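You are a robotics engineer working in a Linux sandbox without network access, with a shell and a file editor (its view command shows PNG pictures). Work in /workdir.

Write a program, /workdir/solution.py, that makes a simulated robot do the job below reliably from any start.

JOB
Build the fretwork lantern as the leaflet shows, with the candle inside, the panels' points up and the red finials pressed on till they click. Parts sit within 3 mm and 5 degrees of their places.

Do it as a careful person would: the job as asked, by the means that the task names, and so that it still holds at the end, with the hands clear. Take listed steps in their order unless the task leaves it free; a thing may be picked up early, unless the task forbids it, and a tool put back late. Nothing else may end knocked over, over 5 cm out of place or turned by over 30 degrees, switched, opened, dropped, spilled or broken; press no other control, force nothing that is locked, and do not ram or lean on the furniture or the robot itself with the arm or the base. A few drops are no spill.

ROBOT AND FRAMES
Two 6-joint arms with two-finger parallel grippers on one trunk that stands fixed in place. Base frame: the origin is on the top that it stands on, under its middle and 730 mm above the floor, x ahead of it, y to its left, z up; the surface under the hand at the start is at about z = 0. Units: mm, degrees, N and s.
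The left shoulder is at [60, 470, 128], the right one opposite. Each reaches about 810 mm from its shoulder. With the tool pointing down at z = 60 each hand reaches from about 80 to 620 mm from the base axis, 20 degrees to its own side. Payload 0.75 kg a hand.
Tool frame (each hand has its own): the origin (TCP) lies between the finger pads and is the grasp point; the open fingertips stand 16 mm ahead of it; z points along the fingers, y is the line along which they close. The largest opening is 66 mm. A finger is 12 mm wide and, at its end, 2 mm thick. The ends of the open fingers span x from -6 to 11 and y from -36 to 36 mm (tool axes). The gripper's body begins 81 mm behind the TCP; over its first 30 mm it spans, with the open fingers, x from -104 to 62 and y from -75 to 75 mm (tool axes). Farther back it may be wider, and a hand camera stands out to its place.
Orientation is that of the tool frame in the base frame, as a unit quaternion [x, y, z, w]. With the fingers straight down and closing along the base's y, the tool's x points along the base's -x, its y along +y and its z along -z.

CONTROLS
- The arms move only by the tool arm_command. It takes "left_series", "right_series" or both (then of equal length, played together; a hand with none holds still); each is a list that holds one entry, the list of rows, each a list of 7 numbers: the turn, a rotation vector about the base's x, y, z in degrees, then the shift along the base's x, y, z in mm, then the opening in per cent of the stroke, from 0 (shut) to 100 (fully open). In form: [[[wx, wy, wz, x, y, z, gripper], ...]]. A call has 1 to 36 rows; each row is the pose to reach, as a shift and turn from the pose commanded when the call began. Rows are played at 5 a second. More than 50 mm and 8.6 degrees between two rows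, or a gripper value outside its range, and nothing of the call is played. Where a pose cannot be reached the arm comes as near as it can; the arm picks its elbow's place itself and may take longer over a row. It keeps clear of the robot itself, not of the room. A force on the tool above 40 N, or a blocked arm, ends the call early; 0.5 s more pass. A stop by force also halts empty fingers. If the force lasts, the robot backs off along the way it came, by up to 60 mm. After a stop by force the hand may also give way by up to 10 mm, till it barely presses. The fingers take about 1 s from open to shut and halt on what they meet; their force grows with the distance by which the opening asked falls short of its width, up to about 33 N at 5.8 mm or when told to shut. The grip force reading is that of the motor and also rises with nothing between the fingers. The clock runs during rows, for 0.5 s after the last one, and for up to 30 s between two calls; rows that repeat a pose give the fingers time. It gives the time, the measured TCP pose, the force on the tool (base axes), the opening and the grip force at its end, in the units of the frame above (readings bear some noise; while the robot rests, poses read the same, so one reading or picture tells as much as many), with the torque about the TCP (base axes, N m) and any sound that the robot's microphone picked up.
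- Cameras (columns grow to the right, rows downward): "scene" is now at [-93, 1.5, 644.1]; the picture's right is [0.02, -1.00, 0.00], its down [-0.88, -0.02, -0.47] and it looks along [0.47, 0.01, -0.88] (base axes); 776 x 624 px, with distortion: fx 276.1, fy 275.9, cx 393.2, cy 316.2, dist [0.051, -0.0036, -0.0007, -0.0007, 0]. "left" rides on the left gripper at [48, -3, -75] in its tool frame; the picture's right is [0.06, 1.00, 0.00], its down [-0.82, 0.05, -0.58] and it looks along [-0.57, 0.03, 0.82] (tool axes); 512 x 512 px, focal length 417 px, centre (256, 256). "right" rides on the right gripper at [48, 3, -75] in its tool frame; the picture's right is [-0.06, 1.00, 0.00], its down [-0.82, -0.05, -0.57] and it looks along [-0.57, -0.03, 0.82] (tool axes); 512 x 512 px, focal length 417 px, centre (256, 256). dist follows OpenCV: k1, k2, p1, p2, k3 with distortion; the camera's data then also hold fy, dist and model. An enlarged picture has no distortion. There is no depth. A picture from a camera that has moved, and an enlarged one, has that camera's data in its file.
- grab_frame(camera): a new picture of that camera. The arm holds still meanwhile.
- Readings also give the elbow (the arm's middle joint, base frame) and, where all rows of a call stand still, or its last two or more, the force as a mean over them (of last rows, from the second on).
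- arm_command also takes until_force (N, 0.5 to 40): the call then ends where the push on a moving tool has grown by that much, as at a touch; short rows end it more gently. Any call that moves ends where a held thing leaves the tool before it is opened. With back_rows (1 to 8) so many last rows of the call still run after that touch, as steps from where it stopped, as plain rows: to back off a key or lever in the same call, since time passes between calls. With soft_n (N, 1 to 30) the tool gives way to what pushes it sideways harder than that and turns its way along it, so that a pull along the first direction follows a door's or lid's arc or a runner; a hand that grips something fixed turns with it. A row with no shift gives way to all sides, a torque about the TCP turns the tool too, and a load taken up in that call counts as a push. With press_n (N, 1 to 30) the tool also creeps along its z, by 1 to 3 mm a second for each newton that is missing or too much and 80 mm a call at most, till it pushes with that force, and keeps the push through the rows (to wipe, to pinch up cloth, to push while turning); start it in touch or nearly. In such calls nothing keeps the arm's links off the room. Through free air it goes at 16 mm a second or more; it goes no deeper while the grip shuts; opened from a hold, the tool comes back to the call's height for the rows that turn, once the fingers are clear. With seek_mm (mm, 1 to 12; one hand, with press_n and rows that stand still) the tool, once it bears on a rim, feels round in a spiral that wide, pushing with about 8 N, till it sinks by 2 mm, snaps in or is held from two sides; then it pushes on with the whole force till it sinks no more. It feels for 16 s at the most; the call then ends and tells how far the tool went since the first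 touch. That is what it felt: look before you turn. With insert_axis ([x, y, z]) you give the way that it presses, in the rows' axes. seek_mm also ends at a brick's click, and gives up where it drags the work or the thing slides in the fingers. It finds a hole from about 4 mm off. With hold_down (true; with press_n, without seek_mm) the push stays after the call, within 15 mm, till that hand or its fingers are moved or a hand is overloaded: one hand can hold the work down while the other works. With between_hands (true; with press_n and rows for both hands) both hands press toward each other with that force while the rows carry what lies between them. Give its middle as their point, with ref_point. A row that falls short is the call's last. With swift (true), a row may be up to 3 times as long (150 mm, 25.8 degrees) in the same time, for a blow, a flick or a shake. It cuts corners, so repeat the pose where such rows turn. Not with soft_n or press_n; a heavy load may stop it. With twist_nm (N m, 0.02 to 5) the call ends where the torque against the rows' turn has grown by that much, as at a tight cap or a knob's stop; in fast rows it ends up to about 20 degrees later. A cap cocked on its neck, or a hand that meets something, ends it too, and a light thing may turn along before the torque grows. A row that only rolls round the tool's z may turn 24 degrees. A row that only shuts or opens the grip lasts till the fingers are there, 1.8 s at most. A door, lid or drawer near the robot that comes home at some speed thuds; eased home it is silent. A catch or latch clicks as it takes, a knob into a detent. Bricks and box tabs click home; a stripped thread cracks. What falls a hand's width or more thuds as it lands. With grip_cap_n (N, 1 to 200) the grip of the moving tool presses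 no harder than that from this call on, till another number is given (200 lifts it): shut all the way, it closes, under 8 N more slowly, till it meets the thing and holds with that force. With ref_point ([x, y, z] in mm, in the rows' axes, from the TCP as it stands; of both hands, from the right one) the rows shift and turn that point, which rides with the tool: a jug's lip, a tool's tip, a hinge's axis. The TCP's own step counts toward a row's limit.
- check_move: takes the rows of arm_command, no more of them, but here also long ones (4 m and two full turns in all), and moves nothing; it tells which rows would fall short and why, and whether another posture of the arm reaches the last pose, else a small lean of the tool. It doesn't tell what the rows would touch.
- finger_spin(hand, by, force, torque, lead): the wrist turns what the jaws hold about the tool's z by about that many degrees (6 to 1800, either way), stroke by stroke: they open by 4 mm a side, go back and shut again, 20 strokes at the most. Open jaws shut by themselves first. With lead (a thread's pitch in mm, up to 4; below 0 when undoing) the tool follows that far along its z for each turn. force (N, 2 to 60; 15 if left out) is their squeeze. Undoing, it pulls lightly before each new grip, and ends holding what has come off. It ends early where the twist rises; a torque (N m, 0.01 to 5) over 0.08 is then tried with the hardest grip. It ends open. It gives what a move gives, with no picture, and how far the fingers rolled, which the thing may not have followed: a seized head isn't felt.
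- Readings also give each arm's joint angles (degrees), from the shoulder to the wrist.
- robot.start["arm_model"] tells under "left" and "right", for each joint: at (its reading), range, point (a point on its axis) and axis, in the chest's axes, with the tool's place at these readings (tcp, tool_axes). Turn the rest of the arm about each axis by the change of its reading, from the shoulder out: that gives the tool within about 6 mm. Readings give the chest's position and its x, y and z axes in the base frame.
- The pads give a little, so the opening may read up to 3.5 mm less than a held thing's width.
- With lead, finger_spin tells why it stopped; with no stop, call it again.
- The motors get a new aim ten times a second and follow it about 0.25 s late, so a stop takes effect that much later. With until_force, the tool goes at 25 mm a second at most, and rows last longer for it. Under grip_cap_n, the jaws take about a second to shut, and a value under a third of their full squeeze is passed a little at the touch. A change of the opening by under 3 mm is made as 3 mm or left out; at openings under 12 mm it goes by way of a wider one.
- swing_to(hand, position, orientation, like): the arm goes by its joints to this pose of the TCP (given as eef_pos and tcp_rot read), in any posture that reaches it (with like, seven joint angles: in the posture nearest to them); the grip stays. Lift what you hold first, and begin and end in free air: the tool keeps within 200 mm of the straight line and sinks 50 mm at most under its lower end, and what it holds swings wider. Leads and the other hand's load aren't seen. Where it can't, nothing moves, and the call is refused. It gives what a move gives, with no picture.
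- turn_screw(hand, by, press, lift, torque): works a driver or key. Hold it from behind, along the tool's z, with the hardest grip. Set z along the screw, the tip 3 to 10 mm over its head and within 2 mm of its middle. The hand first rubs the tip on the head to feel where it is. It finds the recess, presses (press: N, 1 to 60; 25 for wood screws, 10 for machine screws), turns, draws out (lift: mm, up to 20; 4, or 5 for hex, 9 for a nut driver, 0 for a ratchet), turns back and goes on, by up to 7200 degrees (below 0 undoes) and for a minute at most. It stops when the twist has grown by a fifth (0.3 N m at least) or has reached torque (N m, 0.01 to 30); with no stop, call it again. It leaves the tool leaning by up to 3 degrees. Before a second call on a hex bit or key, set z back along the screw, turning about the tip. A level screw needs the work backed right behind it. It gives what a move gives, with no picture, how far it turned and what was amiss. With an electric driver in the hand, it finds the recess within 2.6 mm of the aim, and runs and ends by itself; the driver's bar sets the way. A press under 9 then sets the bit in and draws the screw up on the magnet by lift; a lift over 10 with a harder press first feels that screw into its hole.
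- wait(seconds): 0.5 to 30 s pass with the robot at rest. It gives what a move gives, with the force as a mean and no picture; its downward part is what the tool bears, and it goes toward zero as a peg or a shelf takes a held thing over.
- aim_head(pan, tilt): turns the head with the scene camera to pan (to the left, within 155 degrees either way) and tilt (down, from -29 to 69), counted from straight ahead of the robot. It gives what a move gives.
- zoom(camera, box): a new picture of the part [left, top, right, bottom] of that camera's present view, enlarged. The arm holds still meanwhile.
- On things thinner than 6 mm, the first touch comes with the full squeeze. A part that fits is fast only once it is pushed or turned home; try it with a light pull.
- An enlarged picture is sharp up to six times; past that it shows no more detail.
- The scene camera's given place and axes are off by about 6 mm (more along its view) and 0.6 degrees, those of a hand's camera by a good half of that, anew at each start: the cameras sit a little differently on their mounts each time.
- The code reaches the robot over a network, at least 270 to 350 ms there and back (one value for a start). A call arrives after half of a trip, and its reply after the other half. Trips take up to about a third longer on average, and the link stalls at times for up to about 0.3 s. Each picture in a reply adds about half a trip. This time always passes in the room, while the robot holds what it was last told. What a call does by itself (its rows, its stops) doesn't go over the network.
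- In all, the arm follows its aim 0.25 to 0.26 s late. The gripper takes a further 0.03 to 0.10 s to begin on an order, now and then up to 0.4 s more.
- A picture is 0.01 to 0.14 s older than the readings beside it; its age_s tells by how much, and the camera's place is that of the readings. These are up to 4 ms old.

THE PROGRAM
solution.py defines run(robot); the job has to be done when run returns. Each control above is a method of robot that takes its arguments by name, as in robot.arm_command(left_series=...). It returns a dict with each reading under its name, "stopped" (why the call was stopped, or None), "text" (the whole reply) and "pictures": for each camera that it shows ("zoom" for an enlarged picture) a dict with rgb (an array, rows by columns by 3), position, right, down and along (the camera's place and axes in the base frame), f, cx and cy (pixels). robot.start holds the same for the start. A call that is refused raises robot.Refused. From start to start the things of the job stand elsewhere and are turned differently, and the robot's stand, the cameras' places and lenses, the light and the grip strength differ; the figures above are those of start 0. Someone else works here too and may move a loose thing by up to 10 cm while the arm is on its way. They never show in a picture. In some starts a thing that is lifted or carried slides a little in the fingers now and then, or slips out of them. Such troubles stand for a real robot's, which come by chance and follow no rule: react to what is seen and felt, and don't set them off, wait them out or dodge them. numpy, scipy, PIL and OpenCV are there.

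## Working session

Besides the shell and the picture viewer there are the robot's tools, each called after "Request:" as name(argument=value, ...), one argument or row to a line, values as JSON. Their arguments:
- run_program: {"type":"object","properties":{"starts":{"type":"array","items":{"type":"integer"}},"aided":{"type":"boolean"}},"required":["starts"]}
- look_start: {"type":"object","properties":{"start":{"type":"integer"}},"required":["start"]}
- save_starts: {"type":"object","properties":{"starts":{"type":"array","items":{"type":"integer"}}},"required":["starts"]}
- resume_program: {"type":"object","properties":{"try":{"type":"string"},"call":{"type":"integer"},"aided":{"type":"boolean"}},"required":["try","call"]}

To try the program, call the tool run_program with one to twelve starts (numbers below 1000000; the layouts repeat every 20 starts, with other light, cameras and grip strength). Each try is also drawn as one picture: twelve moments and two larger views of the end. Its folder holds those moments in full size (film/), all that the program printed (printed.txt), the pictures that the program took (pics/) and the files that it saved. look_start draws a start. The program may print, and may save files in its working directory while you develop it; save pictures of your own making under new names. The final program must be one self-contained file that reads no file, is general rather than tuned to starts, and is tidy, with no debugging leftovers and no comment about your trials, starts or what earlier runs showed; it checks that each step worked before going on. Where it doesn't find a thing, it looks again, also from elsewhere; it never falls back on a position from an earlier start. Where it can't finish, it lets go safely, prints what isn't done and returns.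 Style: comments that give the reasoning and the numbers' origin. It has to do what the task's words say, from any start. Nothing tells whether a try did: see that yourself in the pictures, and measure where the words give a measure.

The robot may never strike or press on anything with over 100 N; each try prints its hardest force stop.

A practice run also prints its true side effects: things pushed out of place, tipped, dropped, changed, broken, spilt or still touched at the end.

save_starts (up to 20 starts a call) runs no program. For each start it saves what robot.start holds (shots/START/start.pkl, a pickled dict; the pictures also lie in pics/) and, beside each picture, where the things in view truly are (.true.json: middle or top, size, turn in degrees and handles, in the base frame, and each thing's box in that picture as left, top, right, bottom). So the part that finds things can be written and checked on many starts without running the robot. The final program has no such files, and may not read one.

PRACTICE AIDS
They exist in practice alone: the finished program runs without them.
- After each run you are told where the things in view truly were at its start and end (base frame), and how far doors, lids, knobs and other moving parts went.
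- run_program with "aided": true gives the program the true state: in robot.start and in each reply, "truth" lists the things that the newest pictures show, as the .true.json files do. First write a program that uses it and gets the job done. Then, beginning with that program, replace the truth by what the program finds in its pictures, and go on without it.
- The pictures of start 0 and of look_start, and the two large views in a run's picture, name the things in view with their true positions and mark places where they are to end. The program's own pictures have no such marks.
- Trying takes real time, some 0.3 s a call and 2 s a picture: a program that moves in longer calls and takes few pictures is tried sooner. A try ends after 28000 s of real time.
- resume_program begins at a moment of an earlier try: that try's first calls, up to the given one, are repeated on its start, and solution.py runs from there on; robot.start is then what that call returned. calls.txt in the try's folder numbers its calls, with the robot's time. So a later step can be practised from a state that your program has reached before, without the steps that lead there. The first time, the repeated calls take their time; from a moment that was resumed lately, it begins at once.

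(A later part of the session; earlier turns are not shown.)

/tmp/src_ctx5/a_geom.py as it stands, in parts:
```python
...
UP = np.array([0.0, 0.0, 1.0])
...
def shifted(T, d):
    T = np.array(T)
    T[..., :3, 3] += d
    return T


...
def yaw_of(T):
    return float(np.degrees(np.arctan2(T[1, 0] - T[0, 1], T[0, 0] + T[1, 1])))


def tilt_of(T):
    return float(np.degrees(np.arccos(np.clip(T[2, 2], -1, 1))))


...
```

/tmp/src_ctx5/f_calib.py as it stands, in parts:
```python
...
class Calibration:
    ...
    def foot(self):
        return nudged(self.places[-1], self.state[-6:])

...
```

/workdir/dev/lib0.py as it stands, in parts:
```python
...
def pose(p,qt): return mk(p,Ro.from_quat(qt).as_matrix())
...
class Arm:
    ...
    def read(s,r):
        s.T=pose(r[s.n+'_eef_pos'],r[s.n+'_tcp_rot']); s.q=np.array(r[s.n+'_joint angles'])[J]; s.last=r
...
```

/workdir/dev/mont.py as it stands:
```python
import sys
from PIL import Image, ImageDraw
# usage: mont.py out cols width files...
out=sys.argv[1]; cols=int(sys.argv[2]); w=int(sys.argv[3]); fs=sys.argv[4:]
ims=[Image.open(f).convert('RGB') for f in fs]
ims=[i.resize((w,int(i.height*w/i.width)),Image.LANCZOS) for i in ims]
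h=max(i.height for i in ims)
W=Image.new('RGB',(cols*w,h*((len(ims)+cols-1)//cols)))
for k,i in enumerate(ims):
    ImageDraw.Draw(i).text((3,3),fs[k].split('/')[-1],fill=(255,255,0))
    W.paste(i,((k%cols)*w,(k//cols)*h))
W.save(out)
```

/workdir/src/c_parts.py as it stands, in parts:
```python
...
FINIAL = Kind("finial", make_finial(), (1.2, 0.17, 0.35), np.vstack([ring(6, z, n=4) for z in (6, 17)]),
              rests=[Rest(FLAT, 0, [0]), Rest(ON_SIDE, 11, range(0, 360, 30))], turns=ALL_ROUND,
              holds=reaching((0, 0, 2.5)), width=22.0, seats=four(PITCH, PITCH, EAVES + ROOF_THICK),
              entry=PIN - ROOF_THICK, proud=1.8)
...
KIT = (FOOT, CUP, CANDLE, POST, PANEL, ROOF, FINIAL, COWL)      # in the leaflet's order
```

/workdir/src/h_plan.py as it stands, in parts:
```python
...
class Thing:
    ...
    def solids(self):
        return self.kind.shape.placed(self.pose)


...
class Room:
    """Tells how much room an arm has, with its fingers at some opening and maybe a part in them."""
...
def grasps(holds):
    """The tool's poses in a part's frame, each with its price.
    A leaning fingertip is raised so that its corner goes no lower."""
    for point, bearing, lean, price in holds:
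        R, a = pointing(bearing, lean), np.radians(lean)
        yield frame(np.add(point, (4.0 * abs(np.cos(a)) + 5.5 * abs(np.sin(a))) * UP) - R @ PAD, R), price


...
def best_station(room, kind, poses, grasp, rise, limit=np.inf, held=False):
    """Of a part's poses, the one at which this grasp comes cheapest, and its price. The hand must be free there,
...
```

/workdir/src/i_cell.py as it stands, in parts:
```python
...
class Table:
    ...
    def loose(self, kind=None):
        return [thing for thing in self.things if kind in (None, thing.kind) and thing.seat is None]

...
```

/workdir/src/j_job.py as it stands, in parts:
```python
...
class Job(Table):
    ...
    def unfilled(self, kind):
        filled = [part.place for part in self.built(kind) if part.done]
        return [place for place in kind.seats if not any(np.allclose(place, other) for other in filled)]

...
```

```bash
cd /workdir && cat dev/lg; cat dev/load.py; cat dev/common.py; cat dev/t_run.py; cat dev/mock.py; ls runs/032_start39 | head -50; grep -n -i "trouble\|site\|ASIDE\|RELAY" runs/032_start39/log.txt | head -40
```

```text
#!/bin/bash
# lg RUN START from to [all]: log lines between call numbers
f=/workdir/runs/$1_start$2/log.txt
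awk -v a=${3:-0} -v b=${4:-99999} '$1>=a && $1<=b' $f | { if [ -z "$5" ]; then grep -v "settle\|guides\|found\|checkpoint"; else cat; fi; } | sed -E 's/ +/ /g; s/\[ /[/g' | cut -c1-200
import glob,os,pickle,time,sys
for _f in sorted(glob.glob('/workdir/src/*.py')):
    exec(compile(open(_f).read(),_f,'exec'))
np.set_printoptions(precision=2,suppress=True,linewidth=200)
def draw(view,items,scale=2,others=()):
    im=cv2.resize(view.rgb,None,fx=scale,fy=scale,interpolation=cv2.INTER_CUBIC)
    for k,(shape,T) in enumerate(items):
        oth=list(others)+[s for j,(sh,P) in enumerate(items) if j!=k for s in sh.placed(P)]
        m=Matches(view,shape,T,oth,np.eye(6)*1e-3)
        if not m.count: continue
        hit=((np.abs(m.offset)<2*np.hypot(.55,.1*m.scale)[:,None])&(m.strength>.25)).any(axis=1)
        for u,h in zip(m.uv,hit):
            cv2.circle(im,tuple(int(v) for v in np.round(((u+.5)*scale-.5)*16)),int(16*max(1,scale*.6)),(0,255,255) if h else (255,0,255),-1,cv2.LINE_AA,4)
    return im
def save(name,ims,cols=3):
    if not isinstance(ims,list): ims=[ims]
    h=max(i.shape[0] for i in ims); w=max(i.shape[1] for i in ims); cols=min(cols,len(ims))
    W=np.zeros((h*((len(ims)+cols-1)//cols),w*cols,3),np.uint8)
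    for k,i in enumerate(ims): W[k//cols*h:k//cols*h+i.shape[0],k%cols*w:k%cols*w+i.shape[1]]=i
    cv2.imwrite(name,W[...,::-1])
def resid(view,shape,T,others=()):
    """mean residual (mm, outward +) by tag"""
    m=Matches(view,shape,T,others,np.eye(6)*.15)
    out={}
    k=np.argmax(m.strength*np.exp(-.5*(m.offset/m.scale[:,None]/.8)**2),axis=1)
    o=m.offset[np.arange(m.count),k]/m.scale; s=m.strength[np.arange(m.count),k]
    for t in np.unique(m.rows[:,8]):
        sel=(m.rows[:,8]==t)&(s>.3)&(np.abs(o)<1.5)
        if sel.sum()>2: out[int(t)]=round(float(np.median(o[sel])),2)
    return out
import json
def picture(path):
    d=json.load(open(path[:-4]+'.json')); d['rgb']=cv2.imread(path)[...,::-1].copy(); return d
class Rb:
    def __init__(s,start): s.start=pickle.load(open(f'/workdir/shots/{start}/start.pkl','rb'))
def handview(arm,path):
    v=View(picture(path)); v.q=arm.backward(v.pose@inv(arm.mount)); v.pose=arm.camera_at(v.q); v.tool=arm.tool_at(v.q); return v
def measure(views,make,p0,T,sig=(6,6,6,2,2,4),others=(),cam=(.3,.3,.3,.1,.1,.1),psig=1.0,its=6,win=1.0,verbose=True):
    """fit the parameters of make(**p) and one pose; each view may be a little off"""
    p=dict(p0); keys=list(p)
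    T=fit_pose(views,make(**p),T,list(sig),others,tries=3000).pose
    D=np.zeros((len(views),6)); n=len(keys); N=n+6+6*len(views)
    for it in range(its):
        sh=make(**p); shs=[make(**{**p,k:p[k]+1e-3}) for k in keys]
        H=np.zeros((N,N)); g=np.zeros(N); rs=[]
        for i,v in enumerate(views):
            P=nudged(T,D[i]); m=Matches(v,sh,P,others,np.eye(6)*.3)
            if not m.count: continue
            eye=apply(inv(P),v.eye); rows=sh.seen_from(eye)
            idx=np.argmin(((m.rows[:,None,:6]-rows[None,:,:6])**2).sum(2),axis=1)
            Jp=np.zeros((m.count,n))
            for k,s2 in enumerate(shs):
                r2=s2.seen_from(eye)
                if len(r2)==len(rows): Jp[:,k]=((v.project(apply(P,r2[idx,:3]))-m.uv)*m.normal).sum(1)/1e-3
            wd=np.hypot(.6,m.scale*max(.15,win*.6**it))
            a=m.strength*np.exp(-.5*(m.offset/wd[:,None])**2); k=a.argmax(1); o=m.offset[np.arange(m.count),k]; w=(a.max(1)/(a.max(1)+.2))/wd**2/3
            J=np.zeros((m.count,N)); J[:,:n]=Jp; J[:,n:n+6]=m.jacobian; J[:,n+6+6*i:n+12+6*i]=m.jacobian
            H+=J.T@(J*w[:,None]); g+=J.T@(w*o); rs.append(np.mean(a.max(1)>.15))
        pr=np.r_[np.full(n,psig**-2),np.full(6,1e-2),np.tile(np.array(cam)**-2.,len(views))]
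        x0=np.r_[[p[k]-p0[k] for k in keys],np.zeros(6),D.ravel()]
        C=np.linalg.inv(H+np.diag(pr)); x=C@(g-pr*x0)
        for k,key in enumerate(keys): p[key]+=x[k]
        T=nudged(T,x[n:n+6]); D+=x[n+6:].reshape(-1,6)
    if verbose:
        print(' '.join(f'{k}={p[k]:.2f}({np.sqrt(C[i,i]):.2f})' for i,k in enumerate(keys))); print('  pose',T[:3,3],round(yaw_of(T),2),round(tilt_of(T),2),'support',np.round(rs,2))
    return p,T,[nudged(T,d) for d in D]
def truths(s):
    d=json.load(open(f'/workdir/shots/{s%20}/pics/000_scene.true.json')); return d if isinstance(d,list) else d['things']
def true_pose(t):
    return frame([t['centre'][0],t['centre'][1],t['foot_top_z'][0]+(TENON if 'post' in t['name'] else 0)],rot_z(t['yaw']))
def sceneview(s):
    p=dict(Rb(s).start['pictures']['scene'])
    K=np.array([[p['f'],0,p['cx']-.5],[0,p['fy'],p['cy']-.5],[0,0,1]]); K2=K.copy(); K2[1,1]=p['f']
    p['rgb']=cv2.undistort(p['rgb'],K,np.array(p['dist'],float),None,K2); return View(p)
def ov(path):
    d=pickle.load(open(path,'rb')); d['rgb']=cv2.imdecode(d['rgb'],1); return View(d)
# ---- development helpers ----
import pickle,time,sys,os
np.set_printoptions(precision=2,suppress=True,linewidth=200)
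class Counted:
    def __init__(s,robot,n=0): s.__dict__.update(r=robot,n=n,start=robot.start,Refused=robot.Refused,clock=0.)
    def __getattr__(s,k):
        def call(**a):
            s.n+=1; r=getattr(s.r,k)(**a); s.clock=r.get('clock',s.clock)
            odd=[l for l in r['text'].split('\n') if not l.startswith(('left_','right_','chest','head','clock','left joints allow','right joints allow','stops so far'))] if k not in('zoom','grab_frame') else []
            if odd or r['stopped']: log('   !',k,r['stopped'],odd)
            s.last=r
            return r
        return call
ROBOT=[None]
def log(*a):
    with open('log.txt','a') as f: print('%d %.0f'%(ROBOT[0].n,ROBOT[0].clock),*a,file=f)
class Pk(pickle.Pickler):
    def persistent_id(s,o):
        if isinstance(o,Counted): return 'robot'
        if isinstance(o,Kind): return o.name
        if isinstance(o,Rest): return [(k.name,i) for k in KIT for i,r in enumerate(k.rests) if r is o][0]
        if isinstance(o,type) and o.__name__ in globals() and globals()[o.__name__] is o: return '#'+o.__name__
class Un(pickle.Unpickler):
    def persistent_load(s,i):
        K={k.name:k for k in KIT}
        return ROBOT[0] if i=='robot' else K[i[0]].rests[i[1]] if isinstance(i,tuple) else globals()[i[1:]] if i[0]=='#' else K[i]
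def checkpoint(job,name):
    with open('cp_%s.pkl'%name,'wb') as f: Pk(f).dump((ROBOT[0].n,job))
    log('checkpoint',name)
def begin(robot,cls):
    ROBOT[0]=Counted(robot)
    if robot.start['clock']>0:
        n,job=Un(open(open('/workdir/dev/resume.txt').read().strip(),'rb')).load(); ROBOT[0].n=n
        return job
    return cls(ROBOT[0])
def brief(T): return np.r_[T[:3,3],to_rotvec(T[:3,:3])].round(1).tolist()
_overview=overview
def overview(robot):
    v=_overview(robot); pickle.dump(dict(rgb=cv2.imencode('.png',v.rgb)[1],position=v.pose[:3,3],right=v.pose[:3,0],down=v.pose[:3,1],along=v.pose[:3,2],f=v.f,cx=v.centre[0]+.5,cy=v.centre[1]+.5),open('ov%d.pkl'%ROBOT[0].n,'wb')); return v
_fit_pose=fit_pose
FITS=[]
_vi=View.__init__
def _v(self,p):
    _vi(self,p); self.n=ROBOT[0].n
View.__init__=_v
DRAW=[True]
def fit_pose(views,shape,guess,sigma,others=(),tries=1500):
    f=_fit_pose(views,shape,guess,sigma,others,tries)
    if views[0].rgb.shape[1]<1000:
        name=next((k.name for k in KIT if k.shape is shape),'lantern'); each=[]
        for v in views:
            m=Matches(v,shape,f.pose,others,np.eye(6)*1e-3)
            if not m.count: each.append('-'); continue
            hit=((np.abs(m.offset)<2*np.hypot(.55,.1*m.scale)[:,None])&(m.strength>.25)).any(axis=1)
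            each.append('%d:%d/%d'%(v.n,hit.sum(),m.count))
            if not DRAW[0] or (name=='lantern' and np.ndim(sigma)==1 and sigma[2]<.1): continue
            if not hasattr(v,'drawn'): v.drawn=cv2.resize(v.rgb,None,fx=1.5,fy=1.5,interpolation=cv2.INTER_CUBIC)
            for u,h in zip(m.uv,hit): cv2.circle(v.drawn,tuple(int(x) for x in np.round(((u+.5)*1.5-.5)*16)),16,(0,255,255) if h else (255,0,255),-1,cv2.LINE_AA,4)
            os.makedirs('fit',exist_ok=True); cv2.imwrite('fit/%04d.jpg'%v.n,v.drawn[...,::-1])
        with open('fits.txt','a') as o: print(views[0].n,name,'%.2f'%f.support,*each,'moved',difference(f.pose,guess),'sd',f.sigma,file=o)
    return f
_play=Arm.play
def _p(self,aims):
    try: _play(self,aims)
    finally:
        with open('plays.txt','a') as f: print(ROBOT[0].n,self.side,*self.aim.round(3),*self.q.round(3),*self.reply[self.name+'_wrist_force'],*self.reply[self.name+'_torque'],file=f)
Arm.play=_p
def run(robot):
    job=begin(robot,Job)
    try: job.build()
    finally:
        job.finish(); log('END cpu',time.process_time())
exec(open('/workdir/dev/load.py').read())
def brief(T): return np.r_[T[:3,3],yaw_of(T)].round().astype(int).tolist()
VERB=len(sys.argv)>1 and sys.argv[1]=='-v'
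LINES=[]; RNG=np.random.default_rng(0)
def log(*a):
    LINES.append(' '.join(map(str,a)))
    if VERB: print(*a)
def checkpoint(*a): pass
NAMES=dict(foot=FOOT,cup=CUP,votive=CANDLE,post=POST,panel=PANEL,roof=ROOF,finial=FINIAL,cowl=COWL)
class Mock(Job):
    ready=property(lambda s:s.arms)
    def __init__(s,n):
        rb=Rb(n); s.arms=[Arm(rb,'left'),Arm(rb,'right')]; s.head=sceneview(n); s.things=[]; s.racks=[]; s.site=None; s.placed=False; s.rows=0; s.bad=[]
        s.leaflet=find_leaflet(s.head) if 0 else []
        for t in truths(n):
            k=next(v for w,v in NAMES.items() if w in t['name']); P=true_pose(t); P[2,3]=k.rests[0].pose[2,3]
            s.things.append(Thing(k,P,k.rests[0]))
            if k.rests[0].rack: s.racks.append((k.rests[0].rack,P))
        s.foot=s.loose(FOOT)[0]
        for a in s.arms: a.q=a.joints_for(frame([250,-430*a.side,260],pointing(0)))
    def go(s,arm,q,opening=None):
        if q is None: raise Trouble('reach')
        if opening is not None: arm.asked=arm.opening=opening
        r=s.room(arm).route(q); s.rows+=len(r); arm.q=q
        if arm.load: s.top=max(apply(arm.tool_at(k)@arm.hold,arm.load.kind.cloud)[:,2].min() for k in r); log('      carried at',round(s.top))
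    def take(s,plan,lift):
        arm=plan.arm; s.use(arm); T=plan.source@plan.grasp; s.go(arm,s.vantage(arm,T),plan.thing.kind.opening)
        arm.load,arm.hold=plan.thing,inv(plan.grasp); arm.q=arm.joints_for(shifted(T,lift*UP)); arm.asked=0; arm.opening=plan.thing.kind.width; return True
    def drop(s,arm,goal):
        t=arm.load; t.pose=goal; T=goal@inv(arm.hold); arm.load=arm.hold=None; arm.asked=arm.opening=t.kind.opening
        arm.q=arm.joints_for(shifted(T,-BACK_OFF*T[:3,2]),-2); t.rest=t.kind.standing; return t
    def set_down(s,arm,goal):
        s.go(arm,arm.joints_for(shifted(goal,12*UP)@inv(arm.hold))); s.drop(arm,goal)
    def calibrate_all(s): s.use(None)
    def install(s,kind,place):
        goals,rise=[shifted(s.foot.pose@place,kind.proud*UP)],s.rise(kind)-kind.proud
        if not s.loose(kind): return
        arm=s.fetch(s.loose(kind),goals,rise); H=arm.hold; bad=0
        for i in range(12):
            arm.hold=frame(PAD)@nudged(frame(),RNG.normal(size=6)*(1.5,.5,1.5,.5,1.5,.5))@frame(-PAD)@H
            try: s.go.__func__; g=s.station(arm,goals,rise); assert arm.joints_for(shifted(g,rise*UP)@inv(arm.hold)) is not None
            except Trouble: bad+=1
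        if bad: s.bad.append((kind.name,bad))
        arm.hold=H; goal=s.station(arm,goals,rise)
        s.go(arm,arm.joints_for(shifted(goal,rise*UP)@inv(arm.hold)))
        t=s.drop(arm,goal); t.pose=goals[0]; t.seat=t.place=place
for n in [int(a) for a in sys.argv[1:] if a!='-v'] or range(20):
    LINES.clear(); t0=time.time(); j=Mock(n); err=''
    try:
        j.choose_site(); t1=time.time()-t0; j.place_foot()
        for kind in KIT[1:]:
            for place in kind.seats: j.install(kind,place)
    except Trouble as e: err='FAIL '+str(e)
    P=[l.split() for l in LINES if ' lean ' in l]
    print(n,LINES[0],'%.0f/%.0fs'%(t1,time.time()-t0),err,j.bad or '','\n    ',' '.join('%s%s%s:%s/%s'%(p[0][:3],{'direct':'','RELAY':'*','ASIDE':'+'}[p[1]],p[2][0].upper(),p[3],p[5]) for p in P),flush=True)
calls.txt
cp_find_foot0.pkl
cp_find_kit0.pkl
cp_install1.pkl
cp_install10.pkl
cp_install11.pkl
cp_install12.pkl
cp_install2.pkl
cp_install3.pkl
cp_install4.pkl
cp_install5.pkl
cp_install6.pkl
cp_install7.pkl
cp_install8.pkl
cp_install9.pkl
cp_place_foot0.pkl
film
film.png
fit
fits.txt
log.txt
ov13.pkl
ov39.pkl
ov510.pkl
ov519.pkl
ov528.pkl
ov537.pkl
ov546.pkl
ov555.pkl
pics
plays.txt
printed.txt
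solution.py
32:39 83 site [295.0, 0.0, 0.0, 0.0, 0.0, 60.0] 20.5 foot [47.3, 220.0, -0.6, 0.0, 0.1, 37.9]
34:39 83 candle ASIDE left 4.0 lean 0 [361.4, 20.0, -0.3, 0.0, -0.2, -60.0] [430.0, 340.0, 0.0, 0.0, 0.0, 15.0]
39:52 130 finial ASIDE left 6.9 lean 30 [373.1, -84.5, -0.3, 0.2, -0.7, -60.0] [270.0, -160.0, 0.0, -0.0, -0.0, -90.0]
45:67 164 finial ASIDE left 5.5 lean 10 [281.1, 36.8, -0.3, 0.5, -0.2, -90.0] [310.0, 340.0, 0.0, 0.0, 0.0, -60.0]
51:82 201 finial ASIDE left 6.3 lean 20 [225.0, -107.3, -0.2, -0.5, -0.7, -120.0] [190.0, -120.0, 0.0, -0.0, -0.0, -135.0]
274:498 1115 TROUBLE neither arm can bring the finial to its place
275:510 1140 TROUBLE neither arm can bring the finial to its place
276:519 1161 TROUBLE neither arm can bring the finial to its place
277:528 1182 TROUBLE neither arm can bring the finial to its place
278:537 1202 TROUBLE neither arm can bring the finial to its place
279:546 1222 TROUBLE neither arm can bring the finial to its place
280:555 1241 TROUBLE neither arm can bring the finial to its place
```

```bash
cd /workdir && cat > dev/cp.py <<'E'
exec(open('/workdir/dev/load.py').read())
def brief(T): return np.r_[T[:3,3],yaw_of(T)].round().astype(int).tolist()
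def log(*a): print(*a)
class Un(pickle.Unpickler):
    def persistent_load(s,i):
        K={k.name:k for k in KIT}
        return None if i=='robot' else K[i[0]].rests[i[1]] if isinstance(i,tuple) else globals()[i[1:]] if i[0]=='#' else K[i]
    def find_class(s,m,n):
        return globals()[n] if n in globals() and isinstance(globals()[n],type) and m not in('numpy','builtins') and not m.startswith('numpy') else super().find_class(m,n)
def cp(path): return Un(open(path,'rb')).load()[1]
E
cat > /tmp/a.py <<'E'
exec(open('/workdir/dev/cp.py').read())
j=cp('/workdir/runs/032_start39/cp_install12.pkl')
for t in j.things: print(t.kind.name,brief(t.pose),t.pose[2,3].round(2),t.done)
print([a.name for a in j.ready])
kind=FINIAL
for place in j.unfilled(FINIAL):
    goals,rise=[shifted(j.foot.pose@place,kind.proud*UP)],j.rise(kind)-kind.proud
    print('place',brief(goals[0]))
    for arm in j.arms:
        room=Room(arm,j.solids(),kind.opening)
        print(arm.name,[(round(180-tilt_of(g)),round(best_station(room,kind,goals,g,rise)[0],1)) for g,p in grasps(kind.holds)])
for t in j.loose(FINIAL):
    print(brief(t.pose))
    for arm in j.arms:
        room=Room(arm,j.solids(but=[t]),kind.opening)
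        print(arm.name,[(round(180-tilt_of(g)),round(best_station(room,kind,[t.pose],g,12)[0],1)) for g,p in grasps(kind.holds)])
E
python3 /tmp/a.py; dev/lg 032 39 440 500
```

```text
foot [295, 3, 0, -120] 0.0 False
post [312, -60, 22, -120] 22.24 True
post [358, 20, 22, -30] 21.7 True
post [278, 66, 21, 60] 21.45 True
post [232, -14, 22, 150] 21.89 True
panel [335, -20, 22, -120] 21.61 True
panel [318, 43, 22, -30] 21.75 True
panel [256, 26, 22, 60] 21.86 True
panel [272, -37, 22, 150] 21.63 True
roof [295, 3, 126, -120] 126.12 True
cowl [245, -346, 0, 0] -0.47 False
cup [295, 3, 17, -120] 17.0 True
candle [296, 3, 20, -120] 20.08 True
finial [312, -59, 138, -120] 138.36 True
finial [269, -160, -3, -90] -2.69 False
finial [309, 339, -2, -60] -2.02 False
finial [190, -122, -3, -135] -2.52 False
['left', 'right']
place [358, 20, 139, -30]
left [(0, inf), (10, np.float64(0.0)), (10, np.float64(0.2)), (20, np.float64(0.0)), (20, np.float64(0.2)), (30, np.float64(0.0)), (30, np.float64(0.2)), (38, np.float64(0.0)), (38, np.float64(0.2)), (45, np.float64(0.1)), (45, np.float64(0.2)), (51, np.float64(0.2)), (56, np.float64(0.3))]
right [(0, inf), (10, inf), (10, np.float64(3.5)), (20, np.float64(0.0)), (20, np.float64(0.3)), (30, np.float64(0.0)), (30, np.float64(0.3)), (38, np.float64(0.0)), (38, np.float64(0.2)), (45, np.float64(0.1)), (45, np.float64(0.2)), (51, np.float64(0.2)), (56, np.float64(0.3))]
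place [278, 66, 139, 60]
left [(0, np.float64(0.0)), (10, np.float64(0.0)), (10, np.float64(0.0)), (20, np.float64(0.0)), (20, np.float64(0.0)), (30, np.float64(0.0)), (30, np.float64(0.1)), (38, np.float64(0.0)), (38, np.float64(0.1)), (45, np.float64(0.2)), (45, np.float64(0.1)), (51, np.float64(0.3)), (56, np.float64(0.3))]
right [(0, inf), (10, inf), (10, inf), (20, np.float64(0.0)), (20, np.float64(0.3)), (30, np.float64(0.0)), (30, np.float64(0.3)), (38, np.float64(0.0)), (38, np.float64(0.2)), (45, np.float64(0.0)), (45, np.float64(0.2)), (51, np.float64(0.1)), (56, np.float64(0.3))]
place [232, -14, 139, 150]
left [(0, np.float64(0.1)), (10, np.float64(0.0)), (10, np.float64(0.1)), (20, np.float64(0.0)), (20, np.float64(0.1)), (30, np.float64(0.0)), (30, np.float64(0.1)), (38, np.float64(0.0)), (38, np.float64(0.2)), (45, np.float64(0.1)), (45, np.float64(0.2)), (51, np.float64(0.3)), (56, np.float64(0.3))]
right [(0, np.float64(0.0)), (10, np.float64(0.0)), (10, np.float64(0.0)), (20, np.float64(0.0)), (20, np.float64(0.1)), (30, np.float64(0.0)), (30, np.float64(0.1)), (38, np.float64(0.0)), (38, np.float64(0.1)), (45, np.float64(0.1)), (45, np.float64(0.2)), (51, np.float64(0.2)), (56, np.float64(0.3))]
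[269, -160, -3, -90]
left [(0, inf), (10, inf), (10, inf), (20, inf), (20, inf), (30, inf), (30, inf), (38, inf), (38, inf), (45, inf), (45, inf), (51, inf), (56, inf)]
right [(0, inf), (10, inf), (10, inf), (20, inf), (20, inf), (30, inf), (30, inf), (38, inf), (38, inf), (45, inf), (45, inf), (51, inf), (56, inf)]
[309, 339, -2, -60]
left [(0, inf), (10, inf), (10, inf), (20, inf), (20, inf), (30, inf), (30, inf), (38, inf), (38, inf), (45, inf), (45, inf), (51, inf), (56, inf)]
right [(0, inf), (10, inf), (10, inf), (20, inf), (20, inf), (30, inf), (30, inf), (38, inf), (38, inf), (45, inf), (45, inf), (51, inf), (56, inf)]
[190, -122, -3, -135]
left [(0, inf), (10, inf), (10, inf), (20, inf), (20, inf), (30, inf), (30, inf), (38, inf), (38, inf), (45, inf), (45, inf), (51, inf), (56, inf)]
right [(0, inf), (10, inf), (10, inf), (20, inf), (20, inf), (30, inf), (30, inf), (38, inf), (38, inf), (45, inf), (45, inf), (51, inf), (56, inf)]
440 985 left at 0.86 93 [0.54 0.4 -0.37 -0.19 -0.23 0.16] 2
440 985 roof direct right 0.1 lean 0 [395.7, -182.1, 11.5, 7.5, 0.1, 0.5] [294.6, 3.3, 127.0, 0.0, 0.0, 149.9]
444 1002 seen 0.86 [5.01 4.53 1.55 -0.57 -0.78 0.37]
444 1002 roof direct right 0.1 lean 0 [400.7, -177.6, 13.1, 7.0, -0.7, 1.0] [294.6, 3.3, 127.0, 0.0, 0.0, 149.9]
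446 1004 seen 0.92 [-0.43 -0. 0.79 -0.51 0.9 -0.51]
452 1017 hold [-0.12 0.09 1.57 -0.99 -0.7 -0.2 ] 34.3
456 1027 try 0 miss [-1.69 0.21 9.4 ] 9.7 turn [0.24 0.24 -0.07] F [-0.9, -1.3, 0.0] reg [0. 0. -0.]
462 1038 try 1 miss [-0.8 -0.46 -3.76] -3.6 turn [0.02 0.11 0.19] F [1.3, 0.1, 0.4] reg [-0. -0. 0.]
463 1043 lower 0 3.0 [0.42 0.16 0. 0.17 -0.17 0.21] [-0.3, -1.0, 2.2]
467 1047 left at 0.84 151 [0.53 -0.19 -0.88 -0.09 -0.17 0.01] 2
467 1047 finial direct right 0.5 lean 0 [327.6, -282.1, -0.4, -0.7, -0.1, 30.0] [311.8, -59.5, 138.8, 0.0, 0.0, 59.9]
469 1056 seen 1.0 [7.21 3.74 0.51 0.06 0.54 0. ]
469 1056 finial direct right 0.3 lean 0 [334.8, -278.4, 0.1, -0.4, 0.5, 60.0] [311.8, -59.5, 138.8, 0.0, 0.0, 59.9]
471 1061 seen 1.0 [-0.31 -0.33 0.22 -0.27 -0.15 0. ]
476 1070 hold [-0.37 -0.12 -0.22 0.58 -0.29 -0.11] 21.8
479 1076 try 0 miss [0.9 1.52 5.08] 5.1 turn [-0.35 0.25 -0.03] F [0.2, 0.3, -0.4] reg [-1.17 0.03 0.2 ]
485 1086 try 1 miss [-0.55 -0.36 -4.62] -4.6 turn [-0.07 -0.07 0.21] F [0.3, 0.9, 0.7] reg [-0.91 0.17 -0. ]
486 1090 lower 0 3.0 [0.02 -0.86 1.31 0.19 -0.26 0.15] [-0.8, -1.7, 1.0]
490 1095 left at 0.98 194 [-0.02 -0.26 1.36 0.29 -0.13 -0. ] 2
496 1110 ! arm_command None ['heard: snap']
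496 1110 press right 9 [-0.97 -0.02 -1.63] [0.11 0.3 -0.08] [0.2, 0.4, 11.8]
498 1115 TROUBLE neither arm can bring the finial to its place
```

```bash
cd /workdir && for d in runs/030* runs/032*; do echo "== $d"; awk '/ lean /{k=$3" "$4" "$5" lean "$8} /SLID|TROUBLE|thud|gone/{print k" | "$0}' $d/log.txt | sed -E 's/ +/ /g; s/\[ /[/g' | cut -c1-170 | head -12; done
```

```text
== runs/030_start11
candle direct left lean 45 | 124 319 SLID 0.94 [-0.63 2.39 -0.76 0.23 0.46 0. ]
panel direct left lean 20 | 261 590 TROUBLE the panel can't be put in its place as it is held
panel direct left lean 20 | 271 598 TROUBLE the panel can't be put in its place as it is held
panel direct left lean 20 | 297 648 TROUBLE the panel can't be put in its place as it is held
panel direct left lean 20 | 307 655 TROUBLE the panel can't be put in its place as it is held
panel direct left lean 20 | 341 728 TROUBLE the panel isn't where it was
panel direct left lean 20 | 355 764 TROUBLE the fingers can't get round the panel
panel direct left lean 20 | 376 815 TROUBLE the panel can't be put in its place as it is held
== runs/030_start13
cup direct right lean 10 | 94 236 TROUBLE the right arm was stopped: stopped in row 8 (right hand): the held thing left the tool; the commanded pose is now the measured o
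cup direct right lean 10 | 107 248 TROUBLE neither arm can bring the cup to its place
cup direct right lean 10 | 116 261 TROUBLE neither arm can bring the cup to its place
cup direct right lean 10 | 125 275 TROUBLE neither arm can bring the cup to its place
cup direct right lean 10 | 134 288 TROUBLE neither arm can bring the cup to its place
cup direct right lean 10 | 143 302 TROUBLE neither arm can bring the cup to its place
cup direct right lean 10 | 152 315 TROUBLE neither arm can bring the cup to its place
== runs/030_start14
panel direct left lean 10 | 341 742 SLID 0.92 [-1.27 0.26 -3.14 0.1 0.37 0.05]
panel direct left lean 10 | 344 749 SLID 0.93 [1.33 5.49 -3.26 1.84 -0.38 -0.12]
panel direct left lean 10 | 368 805 TROUBLE the panel can't be put in its place as it is held
panel direct left lean 10 | 378 813 TROUBLE the panel can't be put in its place as it is held
panel direct left lean 10 | 401 857 TROUBLE the panel can't be put in its place as it is held
panel direct left lean 10 | 411 865 TROUBLE the panel can't be put in its place as it is held
panel direct left lean 10 | 435 911 TROUBLE the panel can't be put in its place as it is held
panel direct left lean 10 | 445 919 TROUBLE the panel can't be put in its place as it is held
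panel direct left lean 10 | 469 966 SLID 0.79 [-8.94 0.52 2.26 0.02 4.39 -0.26]
panel direct left lean 10 | 473 978 SLID 0.67 [-9.34 2.65 -3.02 -1.37 -5.47 0.5 ]
panel direct left lean 10 | 481 995 SLID 0.88 [-3.32 0.96 1.93 -1.33 -4.55 0.14]
finial direct right lean 20 | 565 1182 SLID 0.88 [-0.92 -1.22 2.37 0.34 -0.79 0.03]
== runs/030_start16
post direct left lean 0 | 319 706 TROUBLE neither arm can bring the panel to its place
post direct left lean 0 | 329 716 TROUBLE neither arm can bring the panel to its place
post direct left lean 0 | 338 724 TROUBLE neither arm can bring the panel to its place
post direct left lean 0 | 347 732 TROUBLE neither arm can bring the panel to its place
post direct left lean 0 | 356 740 TROUBLE neither arm can bring the panel to its place
post direct left lean 0 | 365 748 TROUBLE neither arm can bring the panel to its place
post direct left lean 0 | 374 756 TROUBLE neither arm can bring the panel to its place
== runs/030_start17
cup direct left lean 0 | 115 270 TROUBLE the cup sticks on its way in
cup direct left lean 0 | 150 329 TROUBLE the cup sticks on its way in
panel direct left lean 10 | 432 916 SLID 0.79 [2.72 -0.7 -1.19 -0.08 -0.5 -0.01]
panel direct left lean 10 | 440 932 SLID 0.91 [-0.1 -0.1 -4.33 0.02 -0.23 -0.12]
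finial direct right lean 20 | 522 1122 SLID 0.87 [3.71 -2.84 2.13 -1.26 -0.08 -0.02]
finial direct right lean 45 | 556 1216 SLID 0.82 [0.36 -2.56 -0. -0.46 1.45 -0.03]
finial direct right lean 45 | 559 1224 SLID 0.74 [-0.24 -2.58 1.24 10.51 -1.24 -0.51]
finial direct right lean 45 | 565 1236 SLID 0.73 [-0.12 2.34 -2.38 -10.28 -1.3 -0.34]
== runs/030_start18
panel direct left lean 10 | 314 653 SLID 0.97 [0.82 -1.09 -7.93 -0.21 6.23 -0.23]
== runs/030_start2
cup direct right lean 10 | 106 262 TROUBLE the cup isn't where it was
panel direct left lean 10 | 347 743 SLID 0.95 [-0.85 -0.81 -2.9 2.33 0.36 -0.12]
== runs/030_start6
panel direct left lean 10 | 339 742 SLID 0.74 [-0.22 -0.75 -2.54 -0.09 9.25 0.17]
panel direct left lean 10 | 342 748 SLID 0.9 [0.88 0.04 -4.29 0.89 3.56 0.6 ]
== runs/030_start7
panel direct left lean 10 | 307 658 SLID 0.99 [2.32 -0.47 -1.61 0.41 -1.32 0.47]
finial direct right lean 20 | 442 981 TROUBLE the finial isn't where it was
== runs/030_start8
panel direct left lean 10 | 270 619 SLID 0.98 [1.57 0.86 -2.68 -1.03 -3.09 0.09]
finial direct right lean 20 | 410 938 SLID 0.94 [0.1 -2.57 2.79 0.51 1.1 0.01]
finial direct right lean 20 | 449 1028 SLID 0.93 [1.05 -2.71 2.04 -0.22 1.22 -0.01]
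finial direct right lean 20 | 450 1032 TROUBLE the right arm was stopped: stopped in row 8 (right hand): the held thing left the tool; the commanded pose is now the measu
finial direct right lean 20 | 466 1052 gone finial [150.6, -54.0, 0.0, 0.0, 0.0, 120.7] 0.1 100
finial direct right lean 20 | 475 1078 SLID 0.99 [0.51 -1.92 1.77 0.36 0.12 0.01]
cowl direct right lean 10 | 544 1235 ! arm_command stopped in row 13 (right hand): the held thing left the tool; the commanded pose is now the measured one ['heard: thud'
cowl direct right lean 10 | 544 1235 TROUBLE the right arm was stopped: stopped in row 13 (right hand): the held thing left the tool; the commanded pose is now the measur
cowl direct right lean 10 | 560 1254 gone cowl [394.8, -95.6, 0.0, 0.0, 0.0, 51.2] 0.23493975903614459 166
cowl direct right lean 10 | 577 1316 TROUBLE no cowl is to be seen
cowl direct right lean 10 | 604 1385 TROUBLE no cowl is to be seen
cowl direct right lean 10 | 632 1455 TROUBLE no cowl is to be seen
== runs/032_start10
== runs/032_start13
panel direct left lean 10 | 281 591 SLID 0.87 [1.28 0.58 -4.91 0.14 -1.97 -0.07]
panel direct left lean 10 | 321 686 SLID 0.96 [1.88 0.48 -4.19 -0.06 -3.7 -0.02]
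panel direct left lean 10 | 355 761 SLID 0.79 [-3.49 0.01 1.34 0.16 -0.78 -0.08]
finial direct right lean 30 | 502 1089 SLID 0.78 [-0.39 -1.25 -2.15 1.9 -0.44 0.04]
cowl direct right lean 20 | 532 1158 TROUBLE the right arm was stopped: stopped in row 8 (right hand): the held thing left the tool; the commanded pose is now the measure
cowl direct right lean 20 | 548 1176 gone cowl [200.3, -58.8, 0.0, 0.0, 0.0, 76.6] 0.10909090909090909 165
== runs/032_start20
finial direct right lean 10 | 597 1274 SLID 0.8 [0.29 -0.04 -3.11 -0.11 -1.75 0.01]
== runs/032_start21
post direct left lean 0 | 160 395 SLID 0.94 [-0.02 0.27 -2.78 0.56 0.78 0.18]
panel direct left lean 0 | 391 861 SLID 0.95 [2.02 -0.6 -2.7 -0.08 -2.22 0.33]
== runs/032_start25
foot direct left lean 20 | 77 194 SLID 0.91 [2. 1.19 -1.52 0.77 0.05 -0.15]
finial direct left lean 0 | 564 1231 TROUBLE the finial isn't where it was
finial direct left lean 38 | 618 1343 TROUBLE the left arm was stopped: out of reach
finial direct left lean 45 | 632 1366 TROUBLE the left arm was stopped: out of reach
finial direct left lean 51 | 645 1388 TROUBLE the finial isn't where it was
finial direct left lean 38 | 656 1409 TROUBLE the left arm was stopped: out of reach
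finial direct left lean 45 | 669 1430 TROUBLE the finial isn't where it was
finial direct left lean 38 | 680 1450 TROUBLE the left arm was stopped: out of reach
finial direct left lean 45 | 693 1470 TROUBLE the finial isn't where it was
== runs/032_start31
panel direct left lean 10 | 311 692 TROUBLE the fingers can't get round the panel
panel direct left lean 10 | 332 729 SLID 0.92 [-0.67 -3.45 -2.52 -4.43 1.34 -0.28]
panel direct left lean 10 | 357 784 SLID 0.84 [1.32 -0.56 2.06 -0.55 -3.33 -0.14]
== runs/032_start34
panel direct left lean 10 | 286 661 SLID 0.91 [3.83 -1.22 -3.55 0.21 1.05 -0.07]
finial direct right lean 38 | 480 1107 TROUBLE neither arm can bring the finial to its place
finial direct right lean 38 | 495 1130 gone finial [202.5, -67.4, 11.3, 77.2, 63.2, -77.9] 0.1836734693877551 98
== runs/032_start36
candle ASIDE left lean 0 | 57 156 TROUBLE the candle isn't where it was
panel direct left lean 10 | 328 737 SLID 0.93 [-0.58 -1.9 -1.86 1.35 0.23 0.17]
== runs/032_start37
 | 21 53 TROUBLE the foot isn't where it was
cup direct left lean 0 | 228 504 TROUBLE the cup won't go into its place
cup direct left lean 0 | 238 512 gone finial [113.9, 4.7, -0.3, -0.1, -0.4, 0.0] 0.6923076923076923 91
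finial direct right lean 45 | 720 1546 SLID 0.73 [-2.73 -2.33 0.48 -5.65 5.6 -0.14]
== runs/032_start39
finial direct right lean 0 | 498 1115 TROUBLE neither arm can bring the finial to its place
finial direct right lean 0 | 510 1140 TROUBLE neither arm can bring the finial to its place
finial direct right lean 0 | 519 1161 TROUBLE neither arm can bring the finial to its place
finial direct right lean 0 | 528 1182 TROUBLE neither arm can bring the finial to its place
finial direct right lean 0 | 537 1202 TROUBLE neither arm can bring the finial to its place
finial direct right lean 0 | 546 1222 TROUBLE neither arm can bring the finial to its place
finial direct right lean 0 | 555 1241 TROUBLE neither arm can bring the finial to its place
== runs/032_start6
cowl ASIDE right lean 0 | 66 182 TROUBLE the cowl didn't stay where it was put
cowl ASIDE right lean 0 | 76 189 gone finial [227.0, -217.2, -0.4, -0.5, -0.0, 0.0] 0.6886792452830188 106
panel direct left lean 10 | 395 869 TROUBLE the panel isn't in the fingers as it should be
panel direct left lean 10 | 398 882 ! arm_command stopped in row 33 (left hand): the held thing left the tool; the commanded pose is now the measured one ['heard: thud', 
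panel direct left lean 10 | 398 882 TROUBLE the left arm was stopped: stopped in row 33 (left hand): the held thing left the tool; the commanded pose is now the measured 
panel direct left lean 10 | 411 893 gone panel [281.0, 421.1, 0.0, 0.0, 0.0, -5.6] 0.0 183
panel direct left lean 10 | 432 1007 TROUBLE neither arm can bring the panel to its place
panel direct left lean 10 | 442 1029 gone finial [227.1, -217.2, -0.4, -0.6, -0.0, -0.0] 0.6981132075471698 106
panel direct left lean 10 | 442 1029 gone panel [294.8, 142.5, 1.8, -0.0, 127.6, 126.8] 0.0 70
panel direct left lean 10 | 446 1064 TROUBLE neither arm can bring the panel to its place
panel direct left lean 10 | 456 1088 gone finial [221.3, -206.0, 10.7, 44.9, 81.7, -44.8] 0.6635514018691588 107
panel direct left lean 10 | 456 1088 TROUBLE neither arm can bring the panel to its place
== runs/032_start8
panel direct left lean 10 | 264 594 SLID 0.93 [-0.02 0.71 -4.68 -6.24 2.15 -0.04]
roof direct right lean 0 | 403 908 SLID 1.0 [1.74 -0.81 -2.48 0.19 -0.4 0.41]
roof direct right lean 0 | 403 908 TROUBLE the roof sticks on its way in
```

```bash
cd /workdir && dev/lg 032 6 376 412 all; grep -h "^39[0-9] \|^38[5-9] " runs/032_start6/fits.txt | cut -c1-200; sed -n 385,398p runs/032_start6/calls.txt | cut -c1-250; ls runs/032_start6/pics | sed -n 1,400p | tail -80 | head -30; grep -h " hold " runs/032*/log.txt | awk '{print $NF}' | sort -n | uniq -c | head -20
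```

```text
376 818 guides [1.31 -0.22 -0.08 0.19]
376 818 try 1 miss [-0.01 -1.26 -3.56] -3.6 turn [-0.04 -0.1 -0.1 ] F [0.7, -2.7, 1.2] reg [0.1 -0.28 0.25]
377 823 lower 87 0.0 [-0.25 -0.06 87.47 0.01 -0. -0.06] [0.6, -2.1, 0.6]
378 827 lower 59 0.0 [0.12 -0.45 60.72 -0.24 -0.08 -0.06] [0.7, -0.9, 1.2]
379 830 lower 31 0.0 [-0.08 1.02 32.06 0.07 0.03 -0.04] [0.8, 0.2, -0.7]
380 835 lower 0 3.0 [0.97 -0.11 0.15 -0.2 -0.36 -0.26] [0.2, 0.5, 4.8]
384 839 left at 0.95 95 [-0.03 0.79 -0.48 0.06 0.04 -0.21] 2
384 839 checkpoint install9
384 839 panel direct left 0.8 lean 10 [305.1, 172.7, 4.1, 2.2, 0.5, 0.4] [224.2, -2.3, 22.0, 0.0, 0.0, 165.1]
386 848 seen 0.97 [-0.7 1.06 -0.14 0.65 0.53 -0.05]
388 853 settle [0.22 -0.32 -0.71] [0.01 -0.04 0.04] [0.02 0.1 -0.01 -0.02 -0.12 0.06]
391 858 hold [-0.08 -0.33 -1.13 -0.04 -0.63 -0.16] 2.9
395 869 TROUBLE the panel isn't in the fingers as it should be
398 882 ! arm_command stopped in row 33 (left hand): the held thing left the tool; the commanded pose is now the measured one ['heard: thud', 'stopped in row 33 (left hand): the held thing left the to
398 882 TROUBLE the left arm was stopped: stopped in row 33 (left hand): the held thing left the tool; the commanded pose is now the measured one
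411 893 gone panel [281.0, 421.1, 0.0, 0.0, 0.0, -5.6] 0.0 183
386 panel 0.97 386:89/92 moved [-0.7   1.06 -0.14  0.65  0.53 -0.05] sd [2.1  0.31 0.83 0.17 1.19 0.15]
391 panel 0.95 391:95/100 moved [ 0.57 -0.35  0.39  0.08 -0.68  0.16] sd [0.15 0.14 0.15 0.08 0.1  0.09]
395 lantern 0.91 395:545/599 moved [-0.09 -0.02 -0.01 -0.   -0.01  0.05] sd [0.06 0.04 0.03 0.02 0.02 0.03]
394 lantern 0.86 394:291/341 moved [ 0.26 -0.35  0.23  0.02  0.   -0.09] sd [0.12 0.14 0.2  0.07 0.06 0.05]
395 lantern 0.90 395:536/596 moved [ 0.27  0.01 -0.48 -0.01 -0.04 -0.02] sd [0.12 0.05 0.23 0.03 0.04 0.03]
394 panel 0.28 394:24/87 395:15/47 moved [ 0.58 -1.01 -0.08 -0.79 -0.12 -0.4 ] sd [0.29 0.13 0.45 0.09 0.2  0.2 ]
394 panel 0.35 394:19/73 395:20/44 moved [ 1.66 -1.26  1.27 -0.56  1.13 -0.24] sd [0.78 0.14 1.08 0.09 0.44 0.17]
394 panel 0.29 394:22/83 395:16/49 moved [-4.77  1.66  0.44  0.18  0.75 -0.66] sd [0.32 0.14 0.53 0.09 0.23 0.22]
394 panel 0.37 394:25/61 395:13/45 moved [-3.7   1.37  1.16  0.34  1.89 -0.75] sd [0.42 0.14 0.74 0.1  0.28 0.19]
394 panel 0.47 394:64/127 395:18/53 moved [ 18.75  -6.07 -10.07  -4.1  -12.09  -0.15] sd [0.4  0.1  0.68 0.07 0.28 0.1 ]
394 panel 0.52 394:74/110 395:14/58 moved [ 25.89  -8.09 -11.57  -4.69 -14.64   0.25] sd [0.18 0.1  0.19 0.08 0.17 0.09]
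394 panel 0.41 394:44/131 395:32/56 moved [17.62 -5.46 -0.13 -2.12 -7.56  1.74] sd [0.37 0.08 0.65 0.06 0.21 0.12]
394 panel 0.30 394:23/82 moved [ 0.53  0.07 -0.06 -0.29 -0.27 -0.32] sd [0.28 0.2  0.5  0.12 0.2  0.25]
394 panel 0.34 394:23/67 moved [ 1.81 -1.17 -0.97 -1.41 -0.94 -1.82] sd [0.57 0.29 2.04 0.15 0.33 0.27]
394 panel 0.44 394:47/107 moved [ 2.84 -0.57 -0.61 -1.44 -3.54 -1.44] sd [0.38 0.22 1.95 0.12 0.26 0.2 ]
394 panel 0.38 394:28/70 moved [ 0.99 -0.04 -0.2  -0.48 -0.7  -1.04] sd [0.36 0.23 2.21 0.13 0.24 0.24]
394 panel 0.48 394:58/119 moved [ 6.42 -2.19 -2.55 -2.89 -7.18 -1.49] sd [0.4  0.25 2.29 0.11 0.31 0.23]
394 panel 0.27 394:30/115 moved [-0.7  -3.44 -0.29 -1.02  1.46  2.23] sd [9.32 2.14 3.3  1.16 5.2  0.32]
394 panel 0.44 394:37/80 moved [16.42 -4.56 -8.56 -0.99 -5.13 -1.98] sd [0.46 0.21 0.33 0.16 0.27 0.26]
385 847.5 s arm_command
386 847.9 s grab_frame
387 850.4 s arm_command
388 853.0 s arm_command
389 854.6 s arm_command
390 857.8 s arm_command
391 858.1 s grab_frame
392 866.6 s arm_command
393 869.2 s arm_command
394 869.7 s grab_frame
395 870.2 s zoom
396 873.4 s arm_command
397 874.6 s arm_command
398 882.1 s arm_command
457_zoom.json
457_zoom.png
458_zoom.json
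458_zoom.png
460_left.json
460_left.png
462_left.json
462_left.png
465_left.json
465_left.png
467_left.json
467_left.png
471_right.json
471_right.png
474_right.json
474_right.png
478_right.json
478_right.png
481_right.json
481_right.png
485_scene.json
485_scene.png
486_zoom.json
486_zoom.png
487_zoom.json
487_zoom.png
488_zoom.json
488_zoom.png
489_zoom.json
489_zoom.png
      8 2.7
     12 2.8
     12 2.9
      4 3.0
     12 3.1
      1 13.5
      6 13.6
      2 13.7
      2 13.8
      3 18.9
      3 19.0
      3 19.1
     23 19.2
      6 19.3
     10 19.4
      1 20.5
      1 20.6
      4 20.7
      3 20.8
      3 21.0
```

```bash
cd /workdir && ls runs/032_start6/pics | head -5; ls runs/032_start6/fit | grep -E "03(8[4-9]|9)"; python3 dev/mont.py /tmp/m.png 3 500 runs/032_start6/fit/0386.jpg runs/032_start6/fit/0391.jpg runs/032_start6/fit/0394.jpg; awk '$1>=390 && $1<=398' runs/032_start6/plays.txt
```

```text
000_left.json
000_left.png
000_right.json
000_right.png
000_scene.json
0384.jpg
0386.jpg
0391.jpg
0394.jpg
0395.jpg
390 -1 47.436 12.472 93.572 9.898 82.542 46.631 47.424 13.722 93.951 10.0 82.7 46.6 0.7 0.9 -1.4 0.06 -0.02 -0.01
393 -1 72.561 27.413 45.949 -5.698 100.227 -124.489 72.558 29.079 45.868 -5.6 100.3 -124.7 1.0 -1.9 0.4 -0.01 -0.01 -0.02
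396 -1 72.732 27.445 46.039 -5.774 100.003 -124.343 72.573 29.023 45.949 -5.6 100.2 -124.7 -0.3 -0.5 0.6 0.03 -0.01 0.0
397 1 11.809 -31.911 111.249 -1.408 100.806 12.076 11.701 -31.717 111.902 -1.5 100.9 12.1 -1.0 -1.2 0.2 0.02 -0.03 -0.01
398 -1 13.135 -31.707 110.252 2.835 99.407 7.198 13.135 -30.09 110.195 2.9 99.5 7.0 0.8 -0.1 2.1 0.05 0.0 -0.04
```

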